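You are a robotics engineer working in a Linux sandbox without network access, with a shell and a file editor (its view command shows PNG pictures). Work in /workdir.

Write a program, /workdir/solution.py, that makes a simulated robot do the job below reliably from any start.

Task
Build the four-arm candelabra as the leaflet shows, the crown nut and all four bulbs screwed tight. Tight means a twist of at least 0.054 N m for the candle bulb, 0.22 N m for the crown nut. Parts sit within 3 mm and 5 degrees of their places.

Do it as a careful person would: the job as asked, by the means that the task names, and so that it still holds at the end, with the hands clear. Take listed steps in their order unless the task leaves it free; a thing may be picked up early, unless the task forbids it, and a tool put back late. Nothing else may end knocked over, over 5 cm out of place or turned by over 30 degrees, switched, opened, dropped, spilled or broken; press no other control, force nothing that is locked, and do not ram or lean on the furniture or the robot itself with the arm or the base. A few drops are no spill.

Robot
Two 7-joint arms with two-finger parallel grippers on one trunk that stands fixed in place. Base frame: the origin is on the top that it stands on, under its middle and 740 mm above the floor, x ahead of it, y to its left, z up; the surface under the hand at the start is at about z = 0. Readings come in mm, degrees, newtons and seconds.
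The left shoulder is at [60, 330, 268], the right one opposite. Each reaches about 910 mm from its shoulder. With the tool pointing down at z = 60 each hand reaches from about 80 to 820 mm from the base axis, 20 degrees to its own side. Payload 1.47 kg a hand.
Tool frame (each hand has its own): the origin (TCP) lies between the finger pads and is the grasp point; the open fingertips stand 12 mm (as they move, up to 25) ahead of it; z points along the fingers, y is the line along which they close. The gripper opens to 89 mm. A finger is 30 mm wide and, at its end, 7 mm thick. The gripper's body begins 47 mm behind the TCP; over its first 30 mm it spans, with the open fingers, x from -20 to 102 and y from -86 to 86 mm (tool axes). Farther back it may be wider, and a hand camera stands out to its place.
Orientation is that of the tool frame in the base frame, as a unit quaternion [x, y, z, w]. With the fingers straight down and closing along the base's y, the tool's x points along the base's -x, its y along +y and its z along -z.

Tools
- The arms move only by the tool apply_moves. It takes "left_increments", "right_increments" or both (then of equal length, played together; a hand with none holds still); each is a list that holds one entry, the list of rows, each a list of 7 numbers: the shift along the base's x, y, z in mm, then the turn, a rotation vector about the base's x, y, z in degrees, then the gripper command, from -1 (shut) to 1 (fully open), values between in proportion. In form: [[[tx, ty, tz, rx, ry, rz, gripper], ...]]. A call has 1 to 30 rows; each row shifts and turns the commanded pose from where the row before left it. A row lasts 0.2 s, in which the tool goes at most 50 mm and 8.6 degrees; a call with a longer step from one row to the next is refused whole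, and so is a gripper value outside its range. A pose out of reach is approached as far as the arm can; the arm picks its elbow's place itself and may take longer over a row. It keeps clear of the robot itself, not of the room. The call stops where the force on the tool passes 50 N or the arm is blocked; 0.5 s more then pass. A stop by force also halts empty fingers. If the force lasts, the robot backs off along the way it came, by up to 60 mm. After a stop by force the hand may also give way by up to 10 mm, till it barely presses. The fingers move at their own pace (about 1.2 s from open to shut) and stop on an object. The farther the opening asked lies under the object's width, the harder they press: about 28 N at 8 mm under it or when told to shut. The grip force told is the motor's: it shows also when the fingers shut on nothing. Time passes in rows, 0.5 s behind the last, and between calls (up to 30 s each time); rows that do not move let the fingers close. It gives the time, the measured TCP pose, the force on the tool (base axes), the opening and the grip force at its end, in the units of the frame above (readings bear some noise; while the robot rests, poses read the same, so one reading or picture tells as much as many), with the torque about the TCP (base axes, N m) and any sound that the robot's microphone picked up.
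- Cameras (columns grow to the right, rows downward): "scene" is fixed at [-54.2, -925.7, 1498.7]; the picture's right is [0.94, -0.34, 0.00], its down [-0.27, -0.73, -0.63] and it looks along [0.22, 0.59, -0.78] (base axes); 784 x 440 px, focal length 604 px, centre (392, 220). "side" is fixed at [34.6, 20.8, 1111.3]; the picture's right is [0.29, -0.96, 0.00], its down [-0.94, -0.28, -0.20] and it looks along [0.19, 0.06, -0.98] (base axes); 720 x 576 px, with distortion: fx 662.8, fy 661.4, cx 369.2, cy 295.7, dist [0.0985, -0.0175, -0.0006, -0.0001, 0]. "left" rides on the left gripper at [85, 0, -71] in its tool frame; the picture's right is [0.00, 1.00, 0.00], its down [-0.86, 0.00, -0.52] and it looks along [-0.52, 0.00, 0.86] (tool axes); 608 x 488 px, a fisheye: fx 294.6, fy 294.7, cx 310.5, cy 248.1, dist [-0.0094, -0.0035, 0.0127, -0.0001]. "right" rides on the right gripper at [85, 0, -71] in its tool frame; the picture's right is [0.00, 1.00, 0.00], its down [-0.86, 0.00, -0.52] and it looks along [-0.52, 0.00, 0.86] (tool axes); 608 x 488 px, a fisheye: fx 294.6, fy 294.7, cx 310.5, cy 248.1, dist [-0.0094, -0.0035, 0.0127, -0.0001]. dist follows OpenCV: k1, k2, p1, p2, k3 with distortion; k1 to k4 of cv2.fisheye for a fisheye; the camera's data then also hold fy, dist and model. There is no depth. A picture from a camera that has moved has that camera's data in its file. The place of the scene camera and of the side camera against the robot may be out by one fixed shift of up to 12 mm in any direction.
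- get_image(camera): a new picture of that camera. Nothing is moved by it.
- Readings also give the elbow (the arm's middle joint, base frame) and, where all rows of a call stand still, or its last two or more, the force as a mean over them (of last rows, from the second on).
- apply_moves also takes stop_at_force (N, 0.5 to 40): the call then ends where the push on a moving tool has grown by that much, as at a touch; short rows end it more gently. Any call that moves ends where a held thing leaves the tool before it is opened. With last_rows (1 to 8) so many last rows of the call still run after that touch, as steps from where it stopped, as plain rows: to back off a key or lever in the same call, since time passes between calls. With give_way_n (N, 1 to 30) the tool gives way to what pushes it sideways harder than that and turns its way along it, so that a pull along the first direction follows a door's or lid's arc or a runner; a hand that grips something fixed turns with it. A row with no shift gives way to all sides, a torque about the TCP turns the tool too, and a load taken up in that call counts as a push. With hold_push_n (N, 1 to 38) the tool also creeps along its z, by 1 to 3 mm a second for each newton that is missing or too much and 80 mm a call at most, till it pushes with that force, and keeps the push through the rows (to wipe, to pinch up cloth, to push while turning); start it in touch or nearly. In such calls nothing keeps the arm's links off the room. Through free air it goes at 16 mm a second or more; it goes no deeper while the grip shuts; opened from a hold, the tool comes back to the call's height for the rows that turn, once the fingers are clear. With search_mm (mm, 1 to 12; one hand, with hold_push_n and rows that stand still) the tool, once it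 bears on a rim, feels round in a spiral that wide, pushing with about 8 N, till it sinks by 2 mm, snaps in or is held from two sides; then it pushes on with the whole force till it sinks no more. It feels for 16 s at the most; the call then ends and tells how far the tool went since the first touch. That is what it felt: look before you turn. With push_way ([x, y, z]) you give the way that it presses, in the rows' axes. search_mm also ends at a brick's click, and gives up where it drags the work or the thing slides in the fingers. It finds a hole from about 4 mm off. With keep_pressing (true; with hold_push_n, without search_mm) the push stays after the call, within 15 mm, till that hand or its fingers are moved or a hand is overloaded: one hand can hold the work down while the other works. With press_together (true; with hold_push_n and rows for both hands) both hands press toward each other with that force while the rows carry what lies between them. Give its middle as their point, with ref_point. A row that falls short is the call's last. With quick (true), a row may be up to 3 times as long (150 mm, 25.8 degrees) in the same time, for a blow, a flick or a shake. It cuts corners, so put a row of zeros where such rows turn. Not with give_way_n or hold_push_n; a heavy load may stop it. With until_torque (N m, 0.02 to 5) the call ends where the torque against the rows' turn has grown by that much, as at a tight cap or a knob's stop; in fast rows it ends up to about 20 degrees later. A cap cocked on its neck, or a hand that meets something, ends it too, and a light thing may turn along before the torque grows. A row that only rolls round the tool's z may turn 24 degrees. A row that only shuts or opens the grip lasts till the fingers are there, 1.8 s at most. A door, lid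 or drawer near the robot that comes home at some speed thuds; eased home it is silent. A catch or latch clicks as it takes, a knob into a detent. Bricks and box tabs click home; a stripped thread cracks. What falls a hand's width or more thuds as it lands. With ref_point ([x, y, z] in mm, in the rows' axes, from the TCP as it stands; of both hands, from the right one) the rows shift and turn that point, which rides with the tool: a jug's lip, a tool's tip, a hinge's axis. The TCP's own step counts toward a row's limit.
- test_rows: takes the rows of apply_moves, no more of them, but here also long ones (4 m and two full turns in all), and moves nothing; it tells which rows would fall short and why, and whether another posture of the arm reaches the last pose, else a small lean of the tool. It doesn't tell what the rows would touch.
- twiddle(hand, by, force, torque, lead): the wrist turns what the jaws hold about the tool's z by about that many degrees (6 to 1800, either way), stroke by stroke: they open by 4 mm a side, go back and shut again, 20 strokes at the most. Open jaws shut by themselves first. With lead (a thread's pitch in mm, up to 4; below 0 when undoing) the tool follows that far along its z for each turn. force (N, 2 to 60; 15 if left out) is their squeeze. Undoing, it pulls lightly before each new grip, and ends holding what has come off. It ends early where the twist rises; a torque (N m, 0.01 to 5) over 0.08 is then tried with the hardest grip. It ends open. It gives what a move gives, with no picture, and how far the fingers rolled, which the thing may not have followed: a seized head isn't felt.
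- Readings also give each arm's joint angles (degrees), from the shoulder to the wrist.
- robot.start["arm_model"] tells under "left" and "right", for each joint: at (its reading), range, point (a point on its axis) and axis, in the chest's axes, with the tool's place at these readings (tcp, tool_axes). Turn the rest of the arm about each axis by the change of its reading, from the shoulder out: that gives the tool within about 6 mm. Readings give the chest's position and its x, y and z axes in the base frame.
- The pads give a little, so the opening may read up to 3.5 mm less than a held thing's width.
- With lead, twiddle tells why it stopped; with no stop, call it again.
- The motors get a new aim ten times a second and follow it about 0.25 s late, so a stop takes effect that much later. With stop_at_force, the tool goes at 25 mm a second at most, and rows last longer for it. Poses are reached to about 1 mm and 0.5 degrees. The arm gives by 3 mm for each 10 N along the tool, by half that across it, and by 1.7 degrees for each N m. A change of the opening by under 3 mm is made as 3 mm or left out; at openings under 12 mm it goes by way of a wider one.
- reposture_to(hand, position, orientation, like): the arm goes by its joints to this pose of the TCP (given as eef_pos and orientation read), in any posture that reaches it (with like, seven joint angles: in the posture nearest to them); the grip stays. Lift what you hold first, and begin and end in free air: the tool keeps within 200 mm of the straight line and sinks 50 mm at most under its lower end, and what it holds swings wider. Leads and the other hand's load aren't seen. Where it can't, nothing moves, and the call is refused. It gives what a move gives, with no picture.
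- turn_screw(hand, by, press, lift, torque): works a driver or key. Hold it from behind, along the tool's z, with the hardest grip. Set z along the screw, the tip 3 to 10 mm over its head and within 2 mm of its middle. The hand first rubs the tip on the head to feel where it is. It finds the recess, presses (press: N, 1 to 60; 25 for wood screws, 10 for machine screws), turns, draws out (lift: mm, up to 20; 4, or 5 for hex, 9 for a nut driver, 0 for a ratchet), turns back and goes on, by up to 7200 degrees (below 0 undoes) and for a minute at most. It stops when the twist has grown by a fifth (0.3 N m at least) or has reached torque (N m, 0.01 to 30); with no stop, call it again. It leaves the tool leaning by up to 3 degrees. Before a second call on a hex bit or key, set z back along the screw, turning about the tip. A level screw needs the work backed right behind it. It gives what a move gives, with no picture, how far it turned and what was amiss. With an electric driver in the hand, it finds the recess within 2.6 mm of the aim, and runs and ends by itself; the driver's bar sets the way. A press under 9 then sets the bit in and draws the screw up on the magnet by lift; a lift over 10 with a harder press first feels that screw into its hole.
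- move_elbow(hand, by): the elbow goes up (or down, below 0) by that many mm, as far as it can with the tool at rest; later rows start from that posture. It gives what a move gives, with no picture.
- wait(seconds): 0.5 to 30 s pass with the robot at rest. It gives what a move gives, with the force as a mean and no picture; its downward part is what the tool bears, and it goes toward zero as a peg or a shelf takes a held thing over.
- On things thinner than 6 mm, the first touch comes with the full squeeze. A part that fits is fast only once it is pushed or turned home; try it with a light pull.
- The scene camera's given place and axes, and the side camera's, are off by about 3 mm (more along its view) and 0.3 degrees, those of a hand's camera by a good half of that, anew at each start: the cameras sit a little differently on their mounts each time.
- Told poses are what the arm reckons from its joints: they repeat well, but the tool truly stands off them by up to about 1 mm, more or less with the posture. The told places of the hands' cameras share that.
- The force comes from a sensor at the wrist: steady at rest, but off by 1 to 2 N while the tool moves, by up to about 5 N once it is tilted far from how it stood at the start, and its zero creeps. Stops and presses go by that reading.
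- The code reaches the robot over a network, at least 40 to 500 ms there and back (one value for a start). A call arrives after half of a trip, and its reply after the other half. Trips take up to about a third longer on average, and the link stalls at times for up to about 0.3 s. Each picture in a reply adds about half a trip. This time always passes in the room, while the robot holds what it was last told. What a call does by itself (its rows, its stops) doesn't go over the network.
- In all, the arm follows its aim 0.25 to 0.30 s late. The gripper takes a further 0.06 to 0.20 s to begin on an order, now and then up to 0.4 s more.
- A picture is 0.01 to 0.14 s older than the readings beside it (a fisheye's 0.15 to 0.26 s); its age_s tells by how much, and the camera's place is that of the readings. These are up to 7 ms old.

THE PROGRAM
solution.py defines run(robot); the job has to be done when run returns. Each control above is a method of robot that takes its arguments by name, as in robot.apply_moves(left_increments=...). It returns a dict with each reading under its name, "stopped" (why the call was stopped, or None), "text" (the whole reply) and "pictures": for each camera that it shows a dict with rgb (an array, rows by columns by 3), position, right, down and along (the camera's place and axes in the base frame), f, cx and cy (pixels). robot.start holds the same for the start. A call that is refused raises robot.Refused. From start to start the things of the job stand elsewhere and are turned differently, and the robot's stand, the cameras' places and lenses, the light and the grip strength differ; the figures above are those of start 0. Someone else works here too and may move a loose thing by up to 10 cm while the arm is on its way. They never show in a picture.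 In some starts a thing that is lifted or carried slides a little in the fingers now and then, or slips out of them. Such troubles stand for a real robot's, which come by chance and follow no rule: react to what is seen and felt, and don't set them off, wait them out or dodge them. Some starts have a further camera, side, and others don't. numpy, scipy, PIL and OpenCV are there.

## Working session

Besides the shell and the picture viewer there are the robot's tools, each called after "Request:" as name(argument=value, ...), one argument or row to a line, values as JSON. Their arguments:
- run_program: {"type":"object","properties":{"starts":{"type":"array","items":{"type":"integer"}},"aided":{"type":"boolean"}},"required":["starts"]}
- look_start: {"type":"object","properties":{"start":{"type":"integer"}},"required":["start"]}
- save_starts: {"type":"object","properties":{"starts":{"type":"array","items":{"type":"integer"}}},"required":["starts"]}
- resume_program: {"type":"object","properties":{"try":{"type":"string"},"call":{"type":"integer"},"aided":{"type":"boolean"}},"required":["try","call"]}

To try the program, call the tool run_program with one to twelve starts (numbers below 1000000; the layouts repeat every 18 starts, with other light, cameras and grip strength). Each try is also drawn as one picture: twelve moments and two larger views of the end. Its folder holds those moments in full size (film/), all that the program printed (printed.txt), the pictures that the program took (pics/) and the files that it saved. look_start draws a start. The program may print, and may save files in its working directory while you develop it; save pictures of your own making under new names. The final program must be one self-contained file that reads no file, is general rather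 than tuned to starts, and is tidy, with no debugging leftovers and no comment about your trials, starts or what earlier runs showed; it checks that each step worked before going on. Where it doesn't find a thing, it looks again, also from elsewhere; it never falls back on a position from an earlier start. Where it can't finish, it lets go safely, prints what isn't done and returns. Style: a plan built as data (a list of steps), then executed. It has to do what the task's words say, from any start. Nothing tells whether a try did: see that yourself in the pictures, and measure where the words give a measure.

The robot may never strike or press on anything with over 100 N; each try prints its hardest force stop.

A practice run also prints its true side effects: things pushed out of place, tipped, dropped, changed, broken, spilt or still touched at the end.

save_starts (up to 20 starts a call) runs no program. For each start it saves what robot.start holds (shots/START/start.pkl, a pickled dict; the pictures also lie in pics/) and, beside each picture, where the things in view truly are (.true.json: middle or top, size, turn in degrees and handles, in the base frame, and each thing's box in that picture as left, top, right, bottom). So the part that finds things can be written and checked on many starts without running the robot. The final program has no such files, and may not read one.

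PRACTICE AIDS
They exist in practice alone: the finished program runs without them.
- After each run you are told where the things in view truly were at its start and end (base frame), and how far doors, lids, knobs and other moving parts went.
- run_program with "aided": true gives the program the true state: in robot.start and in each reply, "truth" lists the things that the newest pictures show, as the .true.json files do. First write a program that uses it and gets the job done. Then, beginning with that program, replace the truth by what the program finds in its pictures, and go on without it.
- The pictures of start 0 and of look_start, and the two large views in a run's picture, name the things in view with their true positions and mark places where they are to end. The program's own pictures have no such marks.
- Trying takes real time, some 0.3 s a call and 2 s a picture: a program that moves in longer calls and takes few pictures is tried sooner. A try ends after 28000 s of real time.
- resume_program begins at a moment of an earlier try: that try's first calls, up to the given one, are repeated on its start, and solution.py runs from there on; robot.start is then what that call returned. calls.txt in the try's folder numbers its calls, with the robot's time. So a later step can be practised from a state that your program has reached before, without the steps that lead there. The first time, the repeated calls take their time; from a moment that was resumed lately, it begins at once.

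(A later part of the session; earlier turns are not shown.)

```bash
cd /workdir && ls -la src dev && cat mk.sh && cat src/a_geometry.py && cat src/b_shapes.py
```

```text
dev:
total 156
drwxr-xr-x 2 agent agent 4096 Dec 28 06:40 .
drwxr-xr-x 9 agent agent 4096 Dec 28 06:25 ..
-rw-r--r-- 1 agent agent 2451 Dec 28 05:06 base.py
-rw-r--r-- 1 agent agent 5960 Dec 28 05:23 core.py
-rw-r--r-- 1 agent agent 2093 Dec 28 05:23 dv.py
-rw-r--r-- 1 agent agent 3602 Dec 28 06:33 dv2.py
-rw-r--r-- 1 agent agent 1686 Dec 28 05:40 exp10.py
-rw-r--r-- 1 agent agent  685 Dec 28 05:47 exp11.py
-rw-r--r-- 1 agent agent 2231 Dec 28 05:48 exp12.py
-rw-r--r-- 1 agent agent 3025 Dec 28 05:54 exp13.py
-rw-r--r-- 1 agent agent  841 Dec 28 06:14 exp14.py
-rw-r--r-- 1 agent agent 1658 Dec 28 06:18 exp15.py
-rw-r--r-- 1 agent agent 1539 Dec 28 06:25 exp16.py
-rw-r--r-- 1 agent agent 1282 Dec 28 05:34 exp9.py
-rw-r--r-- 1 agent agent 4726 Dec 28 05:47 hand0.py
-rw-r--r-- 1 agent agent 4313 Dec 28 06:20 lib.py
-rw-r--r-- 1 agent agent  683 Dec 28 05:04 mont.py
-rw-r--r-- 1 agent agent  491 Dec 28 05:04 t1.py
-rw-r--r-- 1 agent agent 1661 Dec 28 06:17 t10.py
-rw-r--r-- 1 agent agent 1583 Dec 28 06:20 t11.py
-rw-r--r-- 1 agent agent 2329 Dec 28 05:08 t2.py
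-rw-r--r-- 1 agent agent 1047 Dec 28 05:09 t3.py
-rw-r--r-- 1 agent agent  397 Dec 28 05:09 t4.py
-rw-r--r-- 1 agent agent  473 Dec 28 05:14 t5.py
-rw-r--r-- 1 agent agent 1944 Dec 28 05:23 t6.py
-rw-r--r-- 1 agent agent 1479 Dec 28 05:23 t7.py
-rw-r--r-- 1 agent agent 1414 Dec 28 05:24 t8.py
-rw-r--r-- 1 agent agent  318 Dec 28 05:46 t9.py
-rw-r--r-- 1 agent agent  279 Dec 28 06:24 u1.py
-rw-r--r-- 1 agent agent  432 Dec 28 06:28 u2.py
-rw-r--r-- 1 agent agent 1353 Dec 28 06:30 u3.py
-rw-r--r-- 1 agent agent  356 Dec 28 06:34 u4.py
-rw-r--r-- 1 agent agent 1030 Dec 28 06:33 u5.py
-rw-r--r-- 1 agent agent  824 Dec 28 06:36 u6.py
-rw-r--r-- 1 agent agent 1264 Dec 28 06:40 u7.py
-rw-r--r-- 1 agent agent 2881 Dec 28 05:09 vis.py

src:
total 60
drwxr-xr-x 2 agent agent  4096 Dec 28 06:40 .
drwxr-xr-x 9 agent agent  4096 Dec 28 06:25 ..
-rw-r--r-- 1 agent agent  4538 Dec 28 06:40 a_geometry.py
-rw-r--r-- 1 agent agent  6455 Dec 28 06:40 b_shapes.py
-rw-r--r-- 1 agent agent  3404 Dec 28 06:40 c_view.py
-rw-r--r-- 1 agent agent 10014 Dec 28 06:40 d_vision.py
-rw-r--r-- 1 agent agent  1241 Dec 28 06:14 dev_hooks.py
-rw-r--r-- 1 agent agent  6051 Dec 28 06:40 e_hand.py
-rw-r--r-- 1 agent agent  6657 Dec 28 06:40 f_cell.py
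#!/bin/bash
# usage: mk.sh upto extra   -> dev solution.py
cd /workdir
( for f in src/?_*.py; do b=$(basename $f); [[ "${b:0:1}" > "$1" ]] || cat $f; done; cat src/dev_hooks.py; [ -n "$2" ] && cat $2 ) > solution.py
python3 -m py_compile solution.py && rm -rf __pycache__
"""Builds the four-arm candelabra: arms, crown nut, drip cups, sleeves and bulbs.

Lengths are mm and angles degrees. A pose of a hand is (x, y, z, yaw, lean x, lean y):
the tool points down, is leant by the lean vector and then turned about the vertical by yaw.
"""
import copy
import functools
import heapq
import itertools
from collections import namedtuple

import cv2
import numpy as np
from scipy import ndimage
from scipy.spatial import cKDTree
from scipy.spatial.transform import Rotation


# ---------------------------------------------------------------- geometry

UP = np.array([0.0, 0.0, 1.0])
DOWN = np.diag([-1.0, 1.0, -1.0])


def turn(vector):
    return Rotation.from_rotvec(vector, degrees=True).as_matrix()


def turn_of(matrix):
    return Rotation.from_matrix(matrix).as_rotvec(degrees=True)


def spin(angle):
    return turn([0, 0, angle])


def way(angle):
    angle = np.radians(angle)
    return np.stack([np.cos(angle), np.sin(angle), 0 * angle], -1)


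def bearing(v):
    return np.degrees(np.arctan2(v[1], v[0]))


def length(v):
    return np.linalg.norm(v, axis=-1)


def unit(v):
    return v / (length(v)[..., None] + 1e-12)


def wrap(angle, period=360):
    return (angle + period / 2) % period - period / 2


def tilt(axis):
    return np.degrees(np.arccos(np.clip(axis[2], -1, 1)))


def swing(axis):
    """The shortest turn that takes the vertical to the axis."""
    return tilt(axis) * way(bearing(axis) + 90)


def grid(*axes):
    return np.stack(np.meshgrid(*axes, indexing="ij"), -1)


def spaced(low, high, step):
    """The middles of equal parts of a stretch, about a step apart."""
    count = max(1, round((high - low) / step))
    return low + (np.arange(count) + 0.5) * (high - low) / count


def thinned(points, step):
    """The indices of about one point to each cube of that side."""
    return np.unique(np.round(points / step), axis=0, return_index=True)[1]


def box(x, y, z, step):
    """Points on the faces of a box."""
    points = grid(*[np.linspace(a, b, 2 + int(abs(b - a) / step)) for a, b in (x, y, z)])
    outer = np.ones(points.shape[:3], bool)
    outer[1:-1, 1:-1, 1:-1] = False
    return points[outer]


def pose_of(point, yaw, lean=(0, 0)):
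    return np.array([*point, yaw, lean[0], lean[1]], float)


def axes_of(pose):
    return spin(pose[3]) @ turn([pose[4], pose[5], 0]) @ DOWN


def shifted(pose, shift):
    return pose + np.r_[shift, 0, 0, 0]


class Frame:
    """A rigid placement: axes R and origin p."""

    def __init__(self, R, p):
        self.R, self.p = np.array(R, float), np.array(p, float)

    def __call__(self, points):
        return points @ self.R.T + self.p

    def __matmul__(self, other):
        return Frame(self.R @ other.R, self(other.p))

    def inverse(self):
        return Frame(self.R.T, -self.p @ self.R)

    def moved(self, change):
        """Shifted and turned by six numbers in its own axes."""
        return self @ Frame(turn(change[3:]), change[:3])

    @property
    def axis(self):
        return self.R[:, 2]

    @property
    def yaw(self):
        return bearing(self.R[:, 0])


def standing(point, yaw=0):
    return Frame(spin(yaw), point)


def frame_of(pose):
    return Frame(axes_of(pose), pose[:3])


def pose_near(frame, yaw):
    """A tool frame as the pose whose yaw is nearest to the one given."""
    level = frame.R @ DOWN
    lean = swing(level[:, 2])
    own = bearing((turn(-lean) @ level)[:, 0])
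    return pose_of(frame.p, yaw + wrap(own - yaw), spin(-own) @ lean)


def backed(pose, distance):
    """The pose drawn back along the tool."""
    return shifted(pose, -distance * axes_of(pose)[:, 2])


def between(poses, step, degrees):
    """The poses from the first on through the others, no farther apart than the step and the degrees."""
    for a, b in zip(poses, poses[1:]):
        turned = abs(b[3] - a[3]) + length(b[4:] - a[4:])
        yield from np.linspace(a, b, 1 + int(np.ceil(max(length(b[:3] - a[:3]) / step, turned / degrees, 1))))[1:]


def cheapest_first(options, surcharge):
    """Gives (cost, option) pairs in the order of cost plus a surcharge that is worked out only when needed."""
    heap = [(cost, number, False, option) for number, (cost, option) in enumerate(options) if cost < np.inf]
    heapq.heapify(heap)
    while heap:
        cost, number, full, option = heapq.heappop(heap)
        if full:
            yield cost, option
        elif (extra := surcharge(option)) < np.inf:
            heapq.heappush(heap, (cost + extra, number, True, option))


# ---------------------------------------------------------------- shapes

TABLE, GOLD, WOOD, TEAL, CREAM, DARK, WHITE, HIDDEN = 1, 2, 4, 8, 16, 32, 64, 128
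ORIGIN = standing([0, 0, 0])


class Solid:
    """A closed profile of (radius, height) corners, outside upward, turned about the frame's z.

    Each of its edges is a row of four vectors: a point, the tangent and the normals of the two faces.
    """

    def __init__(self, colour, profile, frame=ORIGIN, square=False):
        self.colour, self.frame, self.square = colour, frame, square
        self.corners = np.array(profile, float)
        self.steps = np.roll(self.corners, -1, 0) - self.corners
        sides = 4 if square else int(np.clip(2.5 * self.corners[:, 0].max(), 20, 96))
        half, normals, rows = 180 / sides, unit(self.steps[:, ::-1] * [1, -1]), []

        def at(flat, angle):
            return flat[0] * way(angle) + flat[1] * UP

        for corner, step, normal, before in zip(self.corners, self.steps, normals, np.roll(normals, 1, 0)):
            width = corner[0] * np.tan(np.radians(half))
            if corner[0] > 0:
                rows += [[at(corner, 0) + [0, s, 0], way(90), at(before, 0), at(normal, 0)]
                         for s in spaced(-width, width, 2.5)]
            if corner[0] + step[0] / 2 > 0:
                rows += [[at((corner + s * unit(step)) / [np.cos(np.radians(half)), 1], half), at(unit(step), half),
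                          at(normal, 0), at(normal, 2 * half)] for s in spaced(0, length(step), 2.5)]
        self.edges = carried(np.concatenate([np.array(rows) @ spin(2 * half * k).T for k in range(sides)]), frame)

    def contains(self, points):
        x, y, z = self.frame.inverse()(points).T
        r, inside = np.maximum(abs(x), abs(y)) if self.square else np.hypot(x, y), np.zeros(len(z), bool)
        for (r0, z0), (dr, dz) in zip(self.corners, self.steps):
            if dz:
                inside ^= ((z0 > z) != (z0 + dz > z)) & (r < r0 + (z - z0) * dr / dz)
        return inside


def carried(edges, frame):
    return edges @ frame.R.T + np.outer([1, 0, 0, 0], frame.p)


def tube(colour, radius, path):
    ends = np.array([[x, 0, z] for x, z in path], float)
    pieces = [Solid(colour, [(0, 0), (radius, 0), (radius, length(b - a)), (0, length(b - a))],
                    Frame(turn(swing(unit(b - a))), a)) for a, b in zip(ends, ends[1:])]
    for piece in pieces:
        piece.edges = piece.edges[abs(piece.edges[:, 1] @ piece.frame.axis) > 0.5]
    return pieces


class Shape:
    """What a kind of thing looks like; skin samples its surface. Furniture has a skin only."""

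    def __init__(self, name, solids=(), skin=None, colour=None):
        self.name, self.solids = name, solids
        if solids:
            self.edges = np.concatenate([solid.edges for solid in solids])
            self.edge_colours = np.concatenate([[solid.colour] * len(solid.edges) for solid in solids])
            few = thinned(self.edges[:, 0], 3.5)
            self.skin, self.colours = self.edges[few, 0], self.edge_colours[few]
        else:
            self.skin, self.colours = skin, np.full(len(skin), colour)
        self.colour = np.bincount(self.colours).argmax()
        self.middle = (self.skin.min(0) + self.skin.max(0)) / 2


class Thing:
    def __init__(self, shape, frame):
        self.shape, self.frame = shape, frame

    @property
    def middle(self):
        return self.frame(self.shape.middle)

    @property
    def skin(self):
        return self.frame(self.shape.skin)


SOCKET_AT, HUB_TOP, HOLDER_AT = 21, 84, 88

ARM = Shape("arm", [
    Solid(GOLD, [(0, -20), (4.7, -20), (4.7, 0), (7, 0), (7, 13), (0, 13)], square=True),
    *tube(GOLD, 3.5, [(7, 8), (27, 8), (41, 2), (51, -10), (68, -17), (82, -11), (88, 0), (88, 8)]),
    Solid(GOLD, [(0, 8), (4.5, 8), (14, 16), (14, 20), (0, 20)], standing([HOLDER_AT, 0, 0])),
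    Solid(DARK, [(7.2, 20), (9.1, 20), (9.1, 62), (7.2, 62)], standing([HOLDER_AT, 0, 0]))])
STAND = Shape("stand", [
    Solid(GOLD, [(0, 0), (72, 0), (72, 4), (13, 21), (10, 32), (16, 42), (9, 55), (34, 55), (34, HUB_TOP),
                 (7.5, HUB_TOP), (7.5, 96), (4, 96), (4, 110), (0, 110)]),
    *[Solid(GOLD, [(5, 82), (5.1, 82), (5.1, HUB_TOP), (5, HUB_TOP)], standing(SOCKET_AT * way(90 * k)), square=True)
      for k in range(4)]])
NUT = Shape("crown nut", [Solid(GOLD, [(0, 0), (29.4, 0), (29.4, 4), (14, 4), (14, 23), (5.5, 31), (2, 46), (0, 46)])])
CUP = Shape("drip cup", [Solid(TEAL, [(9.4, 0), (15, 0), (24.15, 4), (24.15, 14), (21.5, 14), (21, 6), (14, 3.5), (9.4, 3.5)])])
SLEEVE = Shape("sleeve", [Solid(CREAM, [(9.5, 0), (13, 0), (13, 38), (9.5, 38)])])
BULB = Shape("bulb", [Solid(WHITE, [(0, 0), (4, 0), (6.4, 3), (6.4, 17), (10.5, 21), (16.3, 34), (17.5, 44), (16.5, 53),
                                   (12.5, 66), (7.5, 76), (2, 86), (0, 86)])])
ARM_RACK = Shape("arm rack", colour=WOOD, skin=np.vstack([
    box((-22, 112), (-114, 114), (10, 10), 5), box((-13, 13), (-114, 114), (10, 36), 5)]))
BULB_RACK = Shape("bulb rack", colour=WOOD, skin=box((-30, 30), (-114, 114), (4, 24), 5))
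LEAFLET = Shape("leaflet", colour=WHITE, skin=box((0, 0), (-208, 208), (0, 297), 6) @ turn([0, 27.5, 0]).T + 3 * UP)


# ---------------------------------------------------------------- the gripper

OPEN = 89.0


def fingertip(opening):
    """How far the fingertips stand ahead of the TCP."""
    return np.interp(opening, [0, 17, 44, 66, OPEN], [24.2, 24.8, 23.2, 19, 11.7])


def jaw_boxes(opening):
    """The fingers, their links and the gripper's body, as spans along the tool's x, y and z."""
    inner, tip = opening / 2, fingertip(opening)
    jaw = [((-16, 16), (inner, inner + 7.5), (tip - 42, tip)),
           ((-11, 11), (inner + 4, inner + 14), (tip - 44, tip - 7)),
           ((-16, 16), (inner + 2, inner + 30), (tip - 58, tip - 42)),
           ((-16, 16), (inner + 8, 56 + opening / 3), (-90, tip - 58)),
           ((-22, 30), (0, 20), (-100, -48)), ((-22, 32), (20, 53), (-100, -48))]
    return jaw + [(x, (-y[1], -y[0]), z) for x, y, z in jaw]


WRIST = np.vstack([box((-58, -30), (-30, 30), (-122, -82), 8), box((30, 112), (-17, 17), (-130, -66), 8),
                   box((-38, 38), (-38, 38), (-185, -100), 12), box((-48, 48), (-48, 48), (-290, -185), 16)])


@functools.lru_cache(None)
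def gripper_skin(opening):
    return np.vstack([box(*spans, 4 if spans[2][1] > 0 else 7) for spans in jaw_boxes(opening)] + [WRIST])
```

```bash
cd /workdir && cat src/c_view.py && cat src/d_vision.py
```

```text
# ---------------------------------------------------------------- pictures

CAMERA = Frame([[0, -0.8559, -0.5171], [1, 0, 0], [0, -0.5171, 0.8559]], [85, 0, -70.4])


def colour_labels(rgb):
    """For each pixel, the colours that it may be of, judged against the table's in the same picture."""
    r, g, b = np.log(cv2.GaussianBlur(rgb.astype(np.float32), (0, 0), 0.7) + 2).transpose(2, 0, 1)
    tones = np.stack([r - g, g - b, (r + g + b) / 3])
    table = (tones[0] > 0.3) & (tones[1] < 0.5 * tones[0]) & (tones[2] > 3.6)
    usual = np.median(tones[:, table], 1) if table.mean() > 0.02 else np.array([0.49, 0.12, 4.43])
    red, yellow, light = tones - usual[:, None, None]
    neutral = (red > -0.78) & (red < -0.24)
    labels = (TABLE * ((red > -0.15) & (yellow < 0.16)) + GOLD * (yellow > 0.52) + TEAL * (red < -0.66)
              + WOOD * ((yellow > 0.2) & (yellow < 0.6) & (red > -0.33))
              + CREAM * (neutral & (yellow > -0.03) & (red + yellow < -0.05) & (light > -0.9))
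              + WHITE * (neutral & (yellow < 0.07) & (light > -0.3))
              + DARK * ((light < -1.1) | neutral & (yellow < 0.1) & (light < -0.1)))
    return labels.astype(np.uint8)


def sampled(image, pixels):
    return cv2.remap(image, pixels.astype(np.float32), None, cv2.INTER_LINEAR)


class View:
    """A picture with its camera. A hand's camera comes with its mount's correction and the gripper's opening."""

    def __init__(self, picture, mount=np.zeros(6), opening=None):
        told = np.array([picture["right"], picture["down"], picture["along"]]).T
        self.tool = Frame(Rotation.from_matrix(told).as_matrix(), picture["position"]) @ CAMERA.inverse()
        self.rgb = np.array(picture["rgb"], np.uint8)
        self.focal = np.array([picture["f"], picture.get("fy", picture["f"])])
        self.centre = np.array([picture["cx"], picture["cy"]])
        self.fisheye, self.dist = picture.get("model") == "fisheye", picture.get("dist", [0])
        self.mount, self.labels = mount, colour_labels(self.rgb)
        if opening is not None:
            rows, columns = np.indices(self.labels.shape)
            self.labels[np.hypot(columns - self.centre[0], rows - self.centre[1]) > 0.49 * len(columns[0])] = HIDDEN
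            for spans in jaw_boxes(opening):
                self.cover(self.tool(box(*spans, 12)))

    @property
    def camera(self):
        return self.tool @ Frame(turn(self.mount[3:]) @ CAMERA.R, CAMERA.p + self.mount[:3])

    def pixels(self, points):
        q = self.camera.inverse()(points)
        r = np.hypot(q[..., 0], q[..., 1]) + 1e-9
        angle = np.minimum(np.arctan2(r, q[..., 2]), 1.4)
        out = angle * np.polyval([*self.dist[::-1], 1], angle ** 2) if self.fisheye else np.tan(angle)
        return q[..., :2] * (out / r)[..., None] * self.focal + self.centre

    def cover(self, points):
        """Marks what lies behind a convex body as hidden."""
        hull = cv2.convexHull(np.round(self.pixels(points)).astype(np.int32))
        cv2.fillConvexPoly(self.labels, hull, HIDDEN)
        cv2.polylines(self.labels, [hull], True, HIDDEN, 3)

    def labels_at(self, pixels):
        rows, columns = self.labels.shape
        x, y = np.moveaxis(np.round(pixels).astype(int), -1, 0)
        within = (x > 0) & (x < columns - 1) & (y > 0) & (y < rows - 1)
        return np.where(within, self.labels[y * within, x * within], HIDDEN)


# ---------------------------------------------------------------- finding and measuring

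def outline(view, things):
    """The edges of the things that the view shows, their colours, and which of them are contours."""
    edges = np.concatenate([carried(thing.shape.edges, thing.frame) for thing in things])
    colours = np.concatenate([thing.shape.edge_colours for thing in things])
    sight = unit(view.camera.p - edges[:, 0])
    facing = np.einsum("nfc,nc->nf", edges[:, 2:], sight) > 0
    contour = facing[:, 0] != facing[:, 1]
    crease = facing.all(1) & (np.sum(edges[:, 2] * edges[:, 3], 1) < 0.72)
    shown = np.flatnonzero(contour | crease)
    shown = shown[view.labels_at(view.pixels(edges[shown, 0])) != HIDDEN]
    starts = edges[shown, 0] + 0.4 * (edges[shown, 2] + edges[shown, 3])
    rays = starts[:, None] + sight[shown, None] * np.geomspace(1.5, 110, 36)[:, None]
    blocked = np.zeros(rays.shape[:2], bool)
    for thing in things:
        points = thing.frame.inverse()(rays)
        near = ((points > thing.shape.skin.min(0) - 1) & (points < thing.shape.skin.max(0) + 1)).all(2)
        for solid in thing.shape.solids:
            blocked[near] |= solid.contains(points[near])
    shown = shown[~blocked.any(1)]
    return edges[shown], colours[shown], contour[shown]


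def sightings(view, edges, colours, contour, reach):
    """Seeks each edge across itself, within reach pixels: where it is, its normal and a weight."""
    at = view.pixels(edges[:, 0])
    along = unit(view.pixels(edges[:, 0] + 0.1 * edges[:, 1]) - at)
    normal = along[:, ::-1] * [1, -1]
    outward = view.pixels(edges[:, 0] + 0.1 * (edges[:, 2] + edges[:, 3])) - at
    normal *= np.where(np.sum(normal * outward, 1, keepdims=True) < 0, -1, 1)
    steps = np.arange(-reach - 2.5, reach + 2.6, 0.5)
    across = at[:, None] + normal[:, None] * steps[:, None]
    image = view.rgb.astype(np.float32)
    profile = sum(sampled(image, across + k * along[:, None]) for k in (-1, 0, 1)) / 3
    fall = length(profile[:, 2:-6] + profile[:, 3:-5] - profile[:, 5:-3] - profile[:, 6:-2]) / 3
    labels = view.labels_at(across)
    own = labels & colours[:, None] > 0
    inner, outer = own[:, :-8] | own[:, 2:-6], own[:, 8:]
    trust = np.where(contour[:, None], inner * (1 - 0.6 * outer), 0.4 * (inner | outer))
    trust = (trust * (labels[:, :-8] != HIDDEN) * (labels[:, 8:] != HIDDEN))[:, 1:-1]
    before, peak, after, steps = fall[:, :-2], fall[:, 1:-1], fall[:, 2:], steps[5:-5]
    score = np.sqrt(peak) * (peak >= before) * (peak >= after) * (peak > 7) * trust * (1 - 0.5 * (steps / reach) ** 2)
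    best = np.arange(len(at)), score.argmax(1)
    shift = steps[best[1]] + 0.25 * (after - before)[best] / np.maximum((2 * peak - before - after)[best], 1e-3)
    weight = (score[best] > 0) * np.minimum(1, peak[best] / 25) * np.maximum(trust[best], 0.6)
    return at + normal * np.clip(shift, -reach - 1, reach + 1)[:, None], normal, weight


def solve(errors, weights, x, spread, scale):
    """Robust least squares, with x held toward zero by its spread."""
    free = np.flatnonzero(spread)
    for _ in range(3):
        error = errors(x)
        slopes = np.stack([(errors(x + step) - error) / 0.01 for step in 0.01 * np.eye(len(x))[free]], 1)
        pull = slopes.T * weights / (1 + (error / scale) ** 2) / (3 * scale) ** 2
        hold = 1 / np.square(spread[free])
        x = x.copy()
        x[free] -= np.linalg.solve(pull @ slopes + np.diag(hold), pull @ error + x[free] * hold)
    return x


def fit(views, things, pivot, spread, reaches=(6, 4, 2, 2), within=np.inf):
    """Moves the things as one body till their edges fall on those in the views.

    spread tells how far they may shift along and turn about the pivot's axes; only edges within
    that distance of the pivot count.
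    Gives the motion and the share of the contour that was found.
    """
    def motion(x):
        return pivot.moved(x) @ pivot.inverse()

    def errors(x):
        move = motion(x)
        return np.concatenate([np.sum((view.pixels(move(points)) - at) * normal, 1)
                               for view, points, at, normal, _, _ in seen])

    x = np.zeros(6)
    for reach in reaches:
        seen = []
        for view in views:
            edges, colours, contour = outline(view, [Thing(t.shape, motion(x) @ t.frame) for t in things])
            near = length(edges[:, 0] - pivot.p) < within
            if near.any():
                seen.append((view, motion(x).inverse()(edges[near, 0]),
                             *sightings(view, edges[near], colours[near], contour[near], reach), contour[near]))
        if not seen:
            return ORIGIN, 0
        weights, contour = (np.concatenate([entry[k] for entry in seen]) for k in (4, 5))
        x = solve(errors, weights, x, np.array(spread, float), max(0.45, reach / 4))
    return motion(x), np.sum(contour & (weights > 0) & (abs(errors(x)) < 1.3)) / (contour.sum() + 8)


def probes(shape, rest):
    """Points on a shape that rests so, with their colours, and points beside it; all from its middle."""
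    random = np.random.default_rng(0)
    skin = rest(shape.skin) - rest(shape.middle) * [1, 1, 0]
    margin = 6 if shape.solids else 12
    chosen, aside = random.choice(len(skin), 20000), margin * way(random.uniform(0, 360, 20000))
    rim = np.flatnonzero(cKDTree(skin[:, :2]).query((skin[chosen] + aside)[:, :2])[0] > 0.85 * margin)[:32]
    anywhere = chosen[:16 if shape.solids else 0]
    return (np.vstack([skin[anywhere], skin[chosen[rim]] - 0.45 * aside[rim]]),
            shape.colours[np.r_[anywhere, chosen[rim]]], skin[chosen[rim]] + aside[rim])


def share(views, points, colours, unseen=0.4):
    """For each point, the share of the views that show it in that colour."""
    hits = seen = 0
    for view in views:
        labels = view.labels_at(view.pixels(points))
        hits, seen = hits + (labels & colours > 0), seen + (labels != HIDDEN)
    return np.where(seen, hits / np.maximum(seen, 1), unseen)


def guesses(views, shape, rest, spots, allowed, count):
    """The likeliest frames of a shape that rests so on one of the spots, a grid of table points."""
    inside, colours, beside = probes(shape, rest)
    there = share(views, spots + np.median(inside[:, 2]) * UP, shape.colour) > 0.4
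    spots = spots[ndimage.binary_dilation(there, iterations=4) & allowed]
    round_one = shape in (NUT, CUP, SLEEVE, BULB, STAND) and abs(rest.axis[2]) > 0.99
    step = 360 if round_one else np.clip(300 / length(inside[:, :2]).max(), 3, 15)
    found = []
    for yaw in np.arange(0, 360, step):
        on, off = inside @ spin(yaw).T, beside @ spin(yaw).T
        likely = spots[share(views, spots[:, None] + on[:6], colours[:6]).mean(1) > 0.45]
        scores = (share(views, likely[:, None] + on, colours).mean(1)
                  - (share(views, likely[:, None] + off, shape.colour) ** 2).mean(1))
        found += [(scores[k], likely[k], yaw) for k in np.flatnonzero(scores > 0.2)]
    best = []
    for score, spot, yaw in sorted(found, key=lambda entry: -entry[0]):
        if len(best) < count and all(length(spot - other) > 22 for other, _ in best):
            best.append((spot, standing(spot, yaw) @ standing(-rest(shape.middle) * [1, 1, 0]) @ rest))
            best[-1][1].score = score  #DEV
    return [frame for _, frame in best]


def finger_edges():
    """The sharp edges of the open fingers that a hand's own camera sees."""
    lines = [([16.5, 51.1, -3.9], [16.5, 51.1, 7.1], [0, 1, 0]), ([16.5, 47.1, 9.1], [16.5, 49.8, 9.1], [0, 0, 1]),
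             ([-10, 44.4, 10.5], [10, 44.4, 10.5], [0, 0, 1]), ([-14.1, 44.4, -19.5], [-14.1, 44.4, 5.5], [0, -1, 0])]
    edges = np.array([[point, unit(np.subtract(b, a)), outward, outward]
                      for a, b, outward in lines for point in np.linspace(a, b, 10)])
    return np.concatenate([edges, edges * [1, -1, 1]])


def calibrate(views, mount, stand):
    """Corrects a camera's mount, and the stand's frame, by the fingers and the stand in that camera's views."""
    bare = [copy.copy(view) for view in views]
    for view in bare:
        view.labels = colour_labels(view.rgb)
    fingers = finger_edges()

    def errors(x):
        mount[:] = x[:6]
        return np.concatenate([np.sum((view.pixels((holder or stand.moved(x[6:]))(points)) - at) * normal, 1)
                               for view, holder, points, at, normal, _ in seen])

    x = np.zeros(12)
    for reach in (10, 10, 6, 3, 2, 2):
        seen, frame = [], stand.moved(x[6:])
        for view, own in zip(views, bare):
            edges, colours, contour = outline(view, [Thing(STAND, frame)])
            seen.append((view, None, frame.inverse()(edges[:, 0]), *sightings(view, edges, colours, contour, reach)))
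            seen.append((view, view.tool, fingers[:, 0], *sightings(
                own, carried(fingers, view.tool), np.full(len(fingers), DARK), np.ones(len(fingers), bool), reach)))
        weights = np.concatenate([entry[-1] for entry in seen])
        x = solve(errors, weights, x, np.array([2, 2, 2, 0.3, 0.3, 0.3, 5, 5, 1, 0, 0, 5]), max(0.45, reach / 4))
        found = np.mean((weights > 0) & (abs(errors(x)) < 1.3))
    return stand.moved(x[6:]), found


def socket_yaw(views, stand):
    """The turn of the stand, within a quarter turn about its present one, at which its sockets look darkest."""
    yaws, light = stand.yaw + np.arange(-45, 45), 0
    for view in views:
        hub = stand.moved([0, 0, HUB_TOP, 0, 0, 0])
        hub = fit([view], [Thing(STAND, stand)], hub, [4, 4, 0, 0, 0, 0], (10, 6, 3))[0] @ hub
        points = hub.p + (SOCKET_AT * way(yaws[:, None] + [0, 90, 180, 270]))[:, :, None] + 2.5 * way(np.arange(6) * 60)
        pixels = view.pixels(points.reshape(len(yaws), -1, 3))
        if (view.labels_at(pixels) != HIDDEN).all():
            light = light + np.log(sampled(view.rgb[..., 1], pixels) + 5.0).mean(1)
    return yaws[np.argmin(ndimage.uniform_filter1d(light + 0.0 * yaws, 15, mode="wrap"))]
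```

```bash
cd /workdir && cat src/e_hand.py && cat src/f_cell.py && cat src/dev_hooks.py
```

```text
# ---------------------------------------------------------------- hands

STILL = np.zeros(6)
WRIST_BACK, WRIST_ASIDE, ARM_LENGTH = 247, 76, 630
MID_WIND = 165


class Failed(Exception):
    """A try at a step did not work."""


class Hand:
    """One arm with its gripper and camera. aim is the pose last commanded, held a thing in the tool's frame."""

    def __init__(self, robot, side):
        self.robot, self.side = robot, side
        self.sign = 1 if side == "left" else -1
        self.shoulder = np.array(robot.start["chest position"]) + [60, 330 * self.sign, 0]
        self.mount, self.offsets, self.held, self.parked = np.zeros(6), [], None, False
        self.call("wait", seconds=0.5)
        self.aim, self.opening = self.measured(), min(OPEN, self.width)

    def call(self, control, **arguments):
        try:
            self.reply = getattr(self.robot, control)(**arguments)
        except self.robot.Refused as refusal:
            raise Failed(f"the {self.side} arm refused: {refusal}")
        trace(self, control, arguments)  #DEV

    def read(self, name):
        return np.array(self.reply[f"{self.side}_{name}"], float)

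    @property
    def width(self):
        return float(self.read("width"))

    @property
    def body(self):
        """Points on the gripper and on what it holds, in the tool's frame."""
        return np.vstack([gripper_skin(round(self.width))] + ([self.held.skin] if self.held else []))

    def heading(self, point):
        return bearing(point[:3] - self.shoulder)

    def wind(self, pose):
        """How far the last joint is wound up in the pose: from about -15 to 345 degrees."""
        return self.sign * (pose[3] - self.heading(pose))

    def posed(self, point, wind, lean=0):
        return pose_of(point, self.heading(point) + self.sign * wind, (0, lean))

    def pose_for(self, frame, wind=MID_WIND):
        return pose_near(frame, self.heading(frame.p) + self.sign * wind)

    def around(self, radius, heading, z):
        """A point by its distance from the arm's column and its angle toward the arm's own side."""
        return self.shoulder * [1, 1, 0] + radius * way(self.sign * heading) + z * UP

    def measured(self):
        frame = Frame(Rotation.from_quat(self.read("orientation")).as_matrix(), self.read("eef_pos"))
        return self.pose_for(frame, self.read("joint angles")[6] + 170)

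    def stretch(self, pose):
        """How far the pose needs the end of the forearm from the shoulder."""
        x, y, z = frame_of(pose).inverse()(self.shoulder)
        return np.hypot(np.hypot(x, y) - WRIST_ASIDE, z + WRIST_BACK)

    def strain(self, pose):
        """A cost for poses near the arm's limits; endless beyond them."""
        near, far = length((backed(pose, WRIST_BACK)[:3] - self.shoulder)[:2]), self.stretch(pose)
        if near < 205 or far > ARM_LENGTH:
            return np.inf
        return (max(0, 240 - near) + max(0, far - 590) + max(0, abs(self.wind(pose) - MID_WIND) - 145)) / 20

    def way_over(self, start, goal, z):
        """Poses from above the start to above the goal at that height, within the ring that the arm reaches."""
        count = 2 + int(length(goal[:2] - start[:2]) / 80)
        for pose, wind in zip(np.linspace(start, goal, count), np.linspace(self.wind(start), self.wind(goal), count)):
            pose[2:4] = z, self.heading(pose) + self.sign * wind
            out = (pose[:3] - self.shoulder) * [1, 1, 0]
            yield shifted(pose, unit(out) * (max(0, 235 - length(out)) - 1.2 * max(0, self.stretch(pose) - 615)))

    def rows(self, goals, step, degrees):
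        """Rows from the aim through the goals, rounded as the robot rounds them."""
        rows, at = [], frame_of(self.aim)
        for pose in between([self.aim, *goals], step, degrees):
            row = np.round(np.r_[pose[:3] - at.p, turn_of(axes_of(pose) @ at.R.T)], 1)
            at = Frame(turn(row[3:]) @ at.R, at.p + row[:3])
            rows.append(row)
        return rows

    def increments(self, rows):
        return {f"{self.side}_increments": [[[*map(float, row), 2 * self.opening / OPEN - 1] for row in rows]]}

    def reaches(self, goals):
        try:
            text = self.robot.test_rows(**self.increments(self.rows(goals, 400, 90)))["text"]
        except self.robot.Refused as refusal:
            say("   REFUSED", refusal)  #DEV
            return False
        "fall short" in text and say("   unreachable", self.side, goals[-1], text[:300].replace("\n", " "))  #DEV
        return "fall short" not in text

    def move(self, *goals, step=40, degrees=8, rest=0, **options):
        """Moves through the goals and tells whether it arrived."""
        rows = self.rows(goals, step, degrees) + [STILL] * rest
        self.parked = False
        for first in range(0, len(rows), 30):
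            self.call("apply_moves", **self.increments(rows[first:first + 30]), **options)
            if self.reply["stopped"]:
                break
        goal, now = goals[-1], self.measured()
        arrived = not self.reply["stopped"] and length(now[:3] - goal[:3]) < 3 and length(now[3:] - goal[3:]) < 3
        self.aim = goal.copy() if arrived and "hold_push_n" not in options else now
        if self.held and self.width < HANDLING[self.held.shape].width - 6:
            name, self.held = self.held.shape.name, None
            raise Failed(f"the {name} slipped out of the fingers")
        return arrived

    def go(self, *goals, **options):
        if not self.move(*goals, **options):
            raise Failed(f"the {self.side} hand was held up")

    def grip(self, opening):
        self.opening = min(opening, OPEN)
        self.call("apply_moves", **self.increments([STILL]))

    def look(self):
        picture = self.robot.get_image(camera=self.side)["pictures"][self.side]
        view = View(picture, self.mount, self.width)
        self.offsets.append(view.tool.p - self.read("eef_pos"))
        view.tool.p -= np.median(self.offsets, axis=0)
        keep(self, view, picture)  #DEV
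        return view


# ---------------------------------------------------------------- the table and what is on it

Handling = namedtuple("Handling", "count grip width floor seat entry thread pitch twist", defaults=(0, 0, 0))
HANDLING = {
    ARM: Handling(4, (8.7, 0, 11.3), 14, 1.3, (SOCKET_AT, 0, HUB_TOP), 20),
    NUT: Handling(1, (0, 0, 16.5), 28, 6.5, (0, 0, 97), 13, 9.3, 1.25, 0.3),
    CUP: Handling(4, (0, 0, 9), 48, 2.5, (SOCKET_AT + HOLDER_AT, 0, 104), 42),
    SLEEVE: Handling(4, (0, 0, 28), 26, 13, (SOCKET_AT + HOLDER_AT, 0, 108), 38),
    BULB: Handling(4, (0, 0, 44), 35, 20, (SOCKET_AT + HOLDER_AT, 0, 130), 16, 7.3, 2.8, 0.08)}


def resting(shape, rotation):
    R = turn(rotation)
    return Frame(R, -UP * (shape.skin @ R.T)[:, 2].min())


RESTS = {ARM: [Frame(turn([0, 2, 0]), 36 * UP)], NUT: [ORIGIN], CUP: [ORIGIN], SLEEVE: [ORIGIN], BULB: [standing(8 * UP)]}
ROBOT = np.vstack([[x, y, z] + radius * way(np.arange(0, 360, 8))
                   for x, y, radius, top in [(60, 330, 62, 330), (60, -330, 62, 330), (0, 0, 48, 600)]
                   for z in range(0, top, 8)])
SURE = 0.42


class Cell:
    """What is known of the table and the things on it. fitted tells how high each part stands over its seat."""

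    def __init__(self, start):
        self.furniture, self.loose, self.stand, self.fitted = [], [], None, {}
        spots = grid(np.arange(-500, 1200, 6.0), np.arange(-1000, 1200, 6.0), [0])[:, :, 0]
        views = [View(start["pictures"][camera]) for camera in ("scene", "left", "right")]
        top = ndimage.binary_opening(share(views, spots, TABLE, 0) > 0, np.ones((5, 5)))
        patches = ndimage.label(top)[0]
        points = spots[patches == 1 + np.argmax(np.bincount(patches[top] - 1))]
        self.table = standing([0, 0, 0], min(np.arange(-75, 75, 0.5), key=lambda yaw: np.ptp(points @ way(yaw))))
        points = self.table.inverse()(points)
        self.far, self.ends = points[:, 0].max(), (points[:, 1].min(), points[:, 1].max())
        self.near = points[:, 0].min()

    def on_table(self, points):
        x, y, _ = np.moveaxis(self.table.inverse()(points), -1, 0)
        return (x > self.near) & (x < self.far) & (y > self.ends[0]) & (y < self.ends[1])

    def seat(self, shape, place):
        return self.stand @ standing(spin(90 * place) @ HANDLING[shape].seat, 90 * place)

    def candelabra(self):
        if self.stand is None:
            return []
        return [Thing(STAND, self.stand)] + [Thing(shape, standing(height * UP) @ self.seat(shape, place))
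                                             for (shape, place), height in self.fitted.items()]

    def things(self):
        return self.furniture + self.candelabra() + self.loose

    def free_places(self, shape):
        return [place for place in range(HANDLING[shape].count) if (shape, place) not in self.fitted]

    def missing(self, shape):
        return len(self.free_places(shape)) - sum(thing.shape is shape for thing in self.loose)

    def spots(self, step, centre=(400, 0, 0), radius=900):
        steps = np.arange(-radius, radius + 1.0, step)
        spots = grid(steps, steps, [0])[:, :, 0] + np.multiply(centre, [1, 1, 0])
        return spots, self.on_table(spots) & (length((spots - centre)[..., :2]) < radius)

    def find_furniture(self, views):
        self.furniture = []
        for shape, step in ((LEAFLET, 10), (ARM_RACK, 7), (BULB_RACK, 7)):
            spots, allowed = self.spots(step)
            for thing in self.furniture:
                allowed &= length((spots - thing.middle)[..., :2]) > 130
            self.furniture += [Thing(shape, frame) for frame in guesses(views, shape, ORIGIN, spots, allowed, 1)]

    def find_stand(self, views, *area):
        for frame in guesses(views, STAND, ORIGIN, *self.spots(5, *area), 3):
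            motion, found = fit(views, [Thing(STAND, frame)], frame, [5, 5, 0, 0, 0, 0], (8, 5, 3, 2))
            if found > 0.35:
                self.stand = standing(motion(frame.p), self.stand.yaw if self.stand else 0)
                return True
        return False

    def measure(self, views, thing):
        """Fits a loose thing to the views and gives the share of its contour that was found."""
        tilting = 0 if abs(thing.frame.axis[2]) > 0.999 and thing.shape not in (ARM, BULB) else 1.5
        pivot = standing(thing.frame.p)
        motion, found = fit(views, [thing], pivot, [4, 4, 0.4, tilting, tilting, 4], (7, 4, 2, 2))
        if found > SURE:
            thing.frame = motion @ thing.frame
        return found

    def search(self, views, shape, count, *area):
        """Adds up to so many things of that shape that are not known yet to the loose ones, and gives them."""
        spots, allowed = self.spots(4, *area)
        low = np.vstack([ROBOT] + [thing.skin for thing in self.things() if thing.shape in (LEAFLET, STAND)])
        taken = cKDTree(low[(low[:, 2] < 60)][:, :2])
        allowed[allowed] = taken.query(spots[allowed][:, :2], distance_upper_bound=9)[0] > 8
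        rated, added = [], []
        for rest in RESTS[shape]:
            for frame in guesses(views, shape, rest, spots, allowed, HANDLING[shape].count + 4):
                thing = Thing(shape, frame)
                rated.append((self.measure(views, thing), thing))
                say("      guess", shape.name, thing.middle, frame.score, rated[-1][0])  #DEV
        for found, thing in sorted(rated, key=lambda entry: -entry[0]):
            if found > SURE and len(added) < count and all(length(thing.middle - t.middle) > 22 for t in self.loose):
                self.loose.append(thing)
                added.append(thing)
        return added

    def obstacles(self, other_hand, without=None):
        points = [thing.skin for thing in self.things() if thing is not without]
        return cKDTree(np.vstack([ROBOT, frame_of(other_hand.aim)(other_hand.body), *points]))

    def clearance(self, obstacles, body, poses, enough=25):
        """The least room between the body and anything else in these poses, up to what is enough.

        A wall is taken to stand behind the table, with fittings that jut out higher up.
        """
        for pose in poses:
            frame = frame_of(pose)
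            wrist = self.table.inverse()(frame(-WRIST_BACK * UP))
            points = frame(body)
            enough = min(enough, frame(WRIST)[:, 2].min(), self.far + 20 - (points @ self.table.R[:, 0]).max(),
                         self.far - 30 - wrist[0] - 0.8 * max(0, wrist[2] - 480))
            if enough < 2:
                break
            enough = min(enough, obstacles.query(points, distance_upper_bound=enough)[0].min())
        return enough
import pickle, time
LOG = open('log.txt', 'w')
np.set_printoptions(suppress=True, precision=1, linewidth=200)
CALLS = [0]; SHOTS = []
def say(*a):
    print(*[round(float(x), 2) if isinstance(x, (float, np.floating)) else x for x in a], file=LOG, flush=True)
def trace(hand, control, arguments):
    r = hand.reply
    extra = {k: v for k, v in r.items() if not k.startswith(('left_', 'right_', 'chest', 'stops so')) and k not in ('text', 'time', 'pictures', 'truth') and v is not None and 'joints allow' not in k and not k.startswith('stopped in')}
    opts = {k: v for k, v in arguments.items() if 'increments' not in k and k != 'hand'}
    say('   .', r['time'], hand.side[0], control[:5], hand.measured(), 'F', hand.read('wrist_force'), 'Mz', float(hand.read('moment')[2]), 'w', float(hand.read('width')), 'j7', float(hand.read('joint angles')[6]), opts or '', str(extra)[:170] if extra else '')
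def keep(hand, view, picture):
    view.tag = len(SHOTS)
    SHOTS.append(dict(side=hand.side, picture={k: v for k, v in picture.items() if k != 'rgb'}, R=view.tool.R, p=view.tool.p.copy(), opening=view.opening, mount=hand.mount.copy(), time=hand.reply['time']))
    pickle.dump(SHOTS, open('shots.pkl', 'wb'))
    say('   # pic', view.tag)
```

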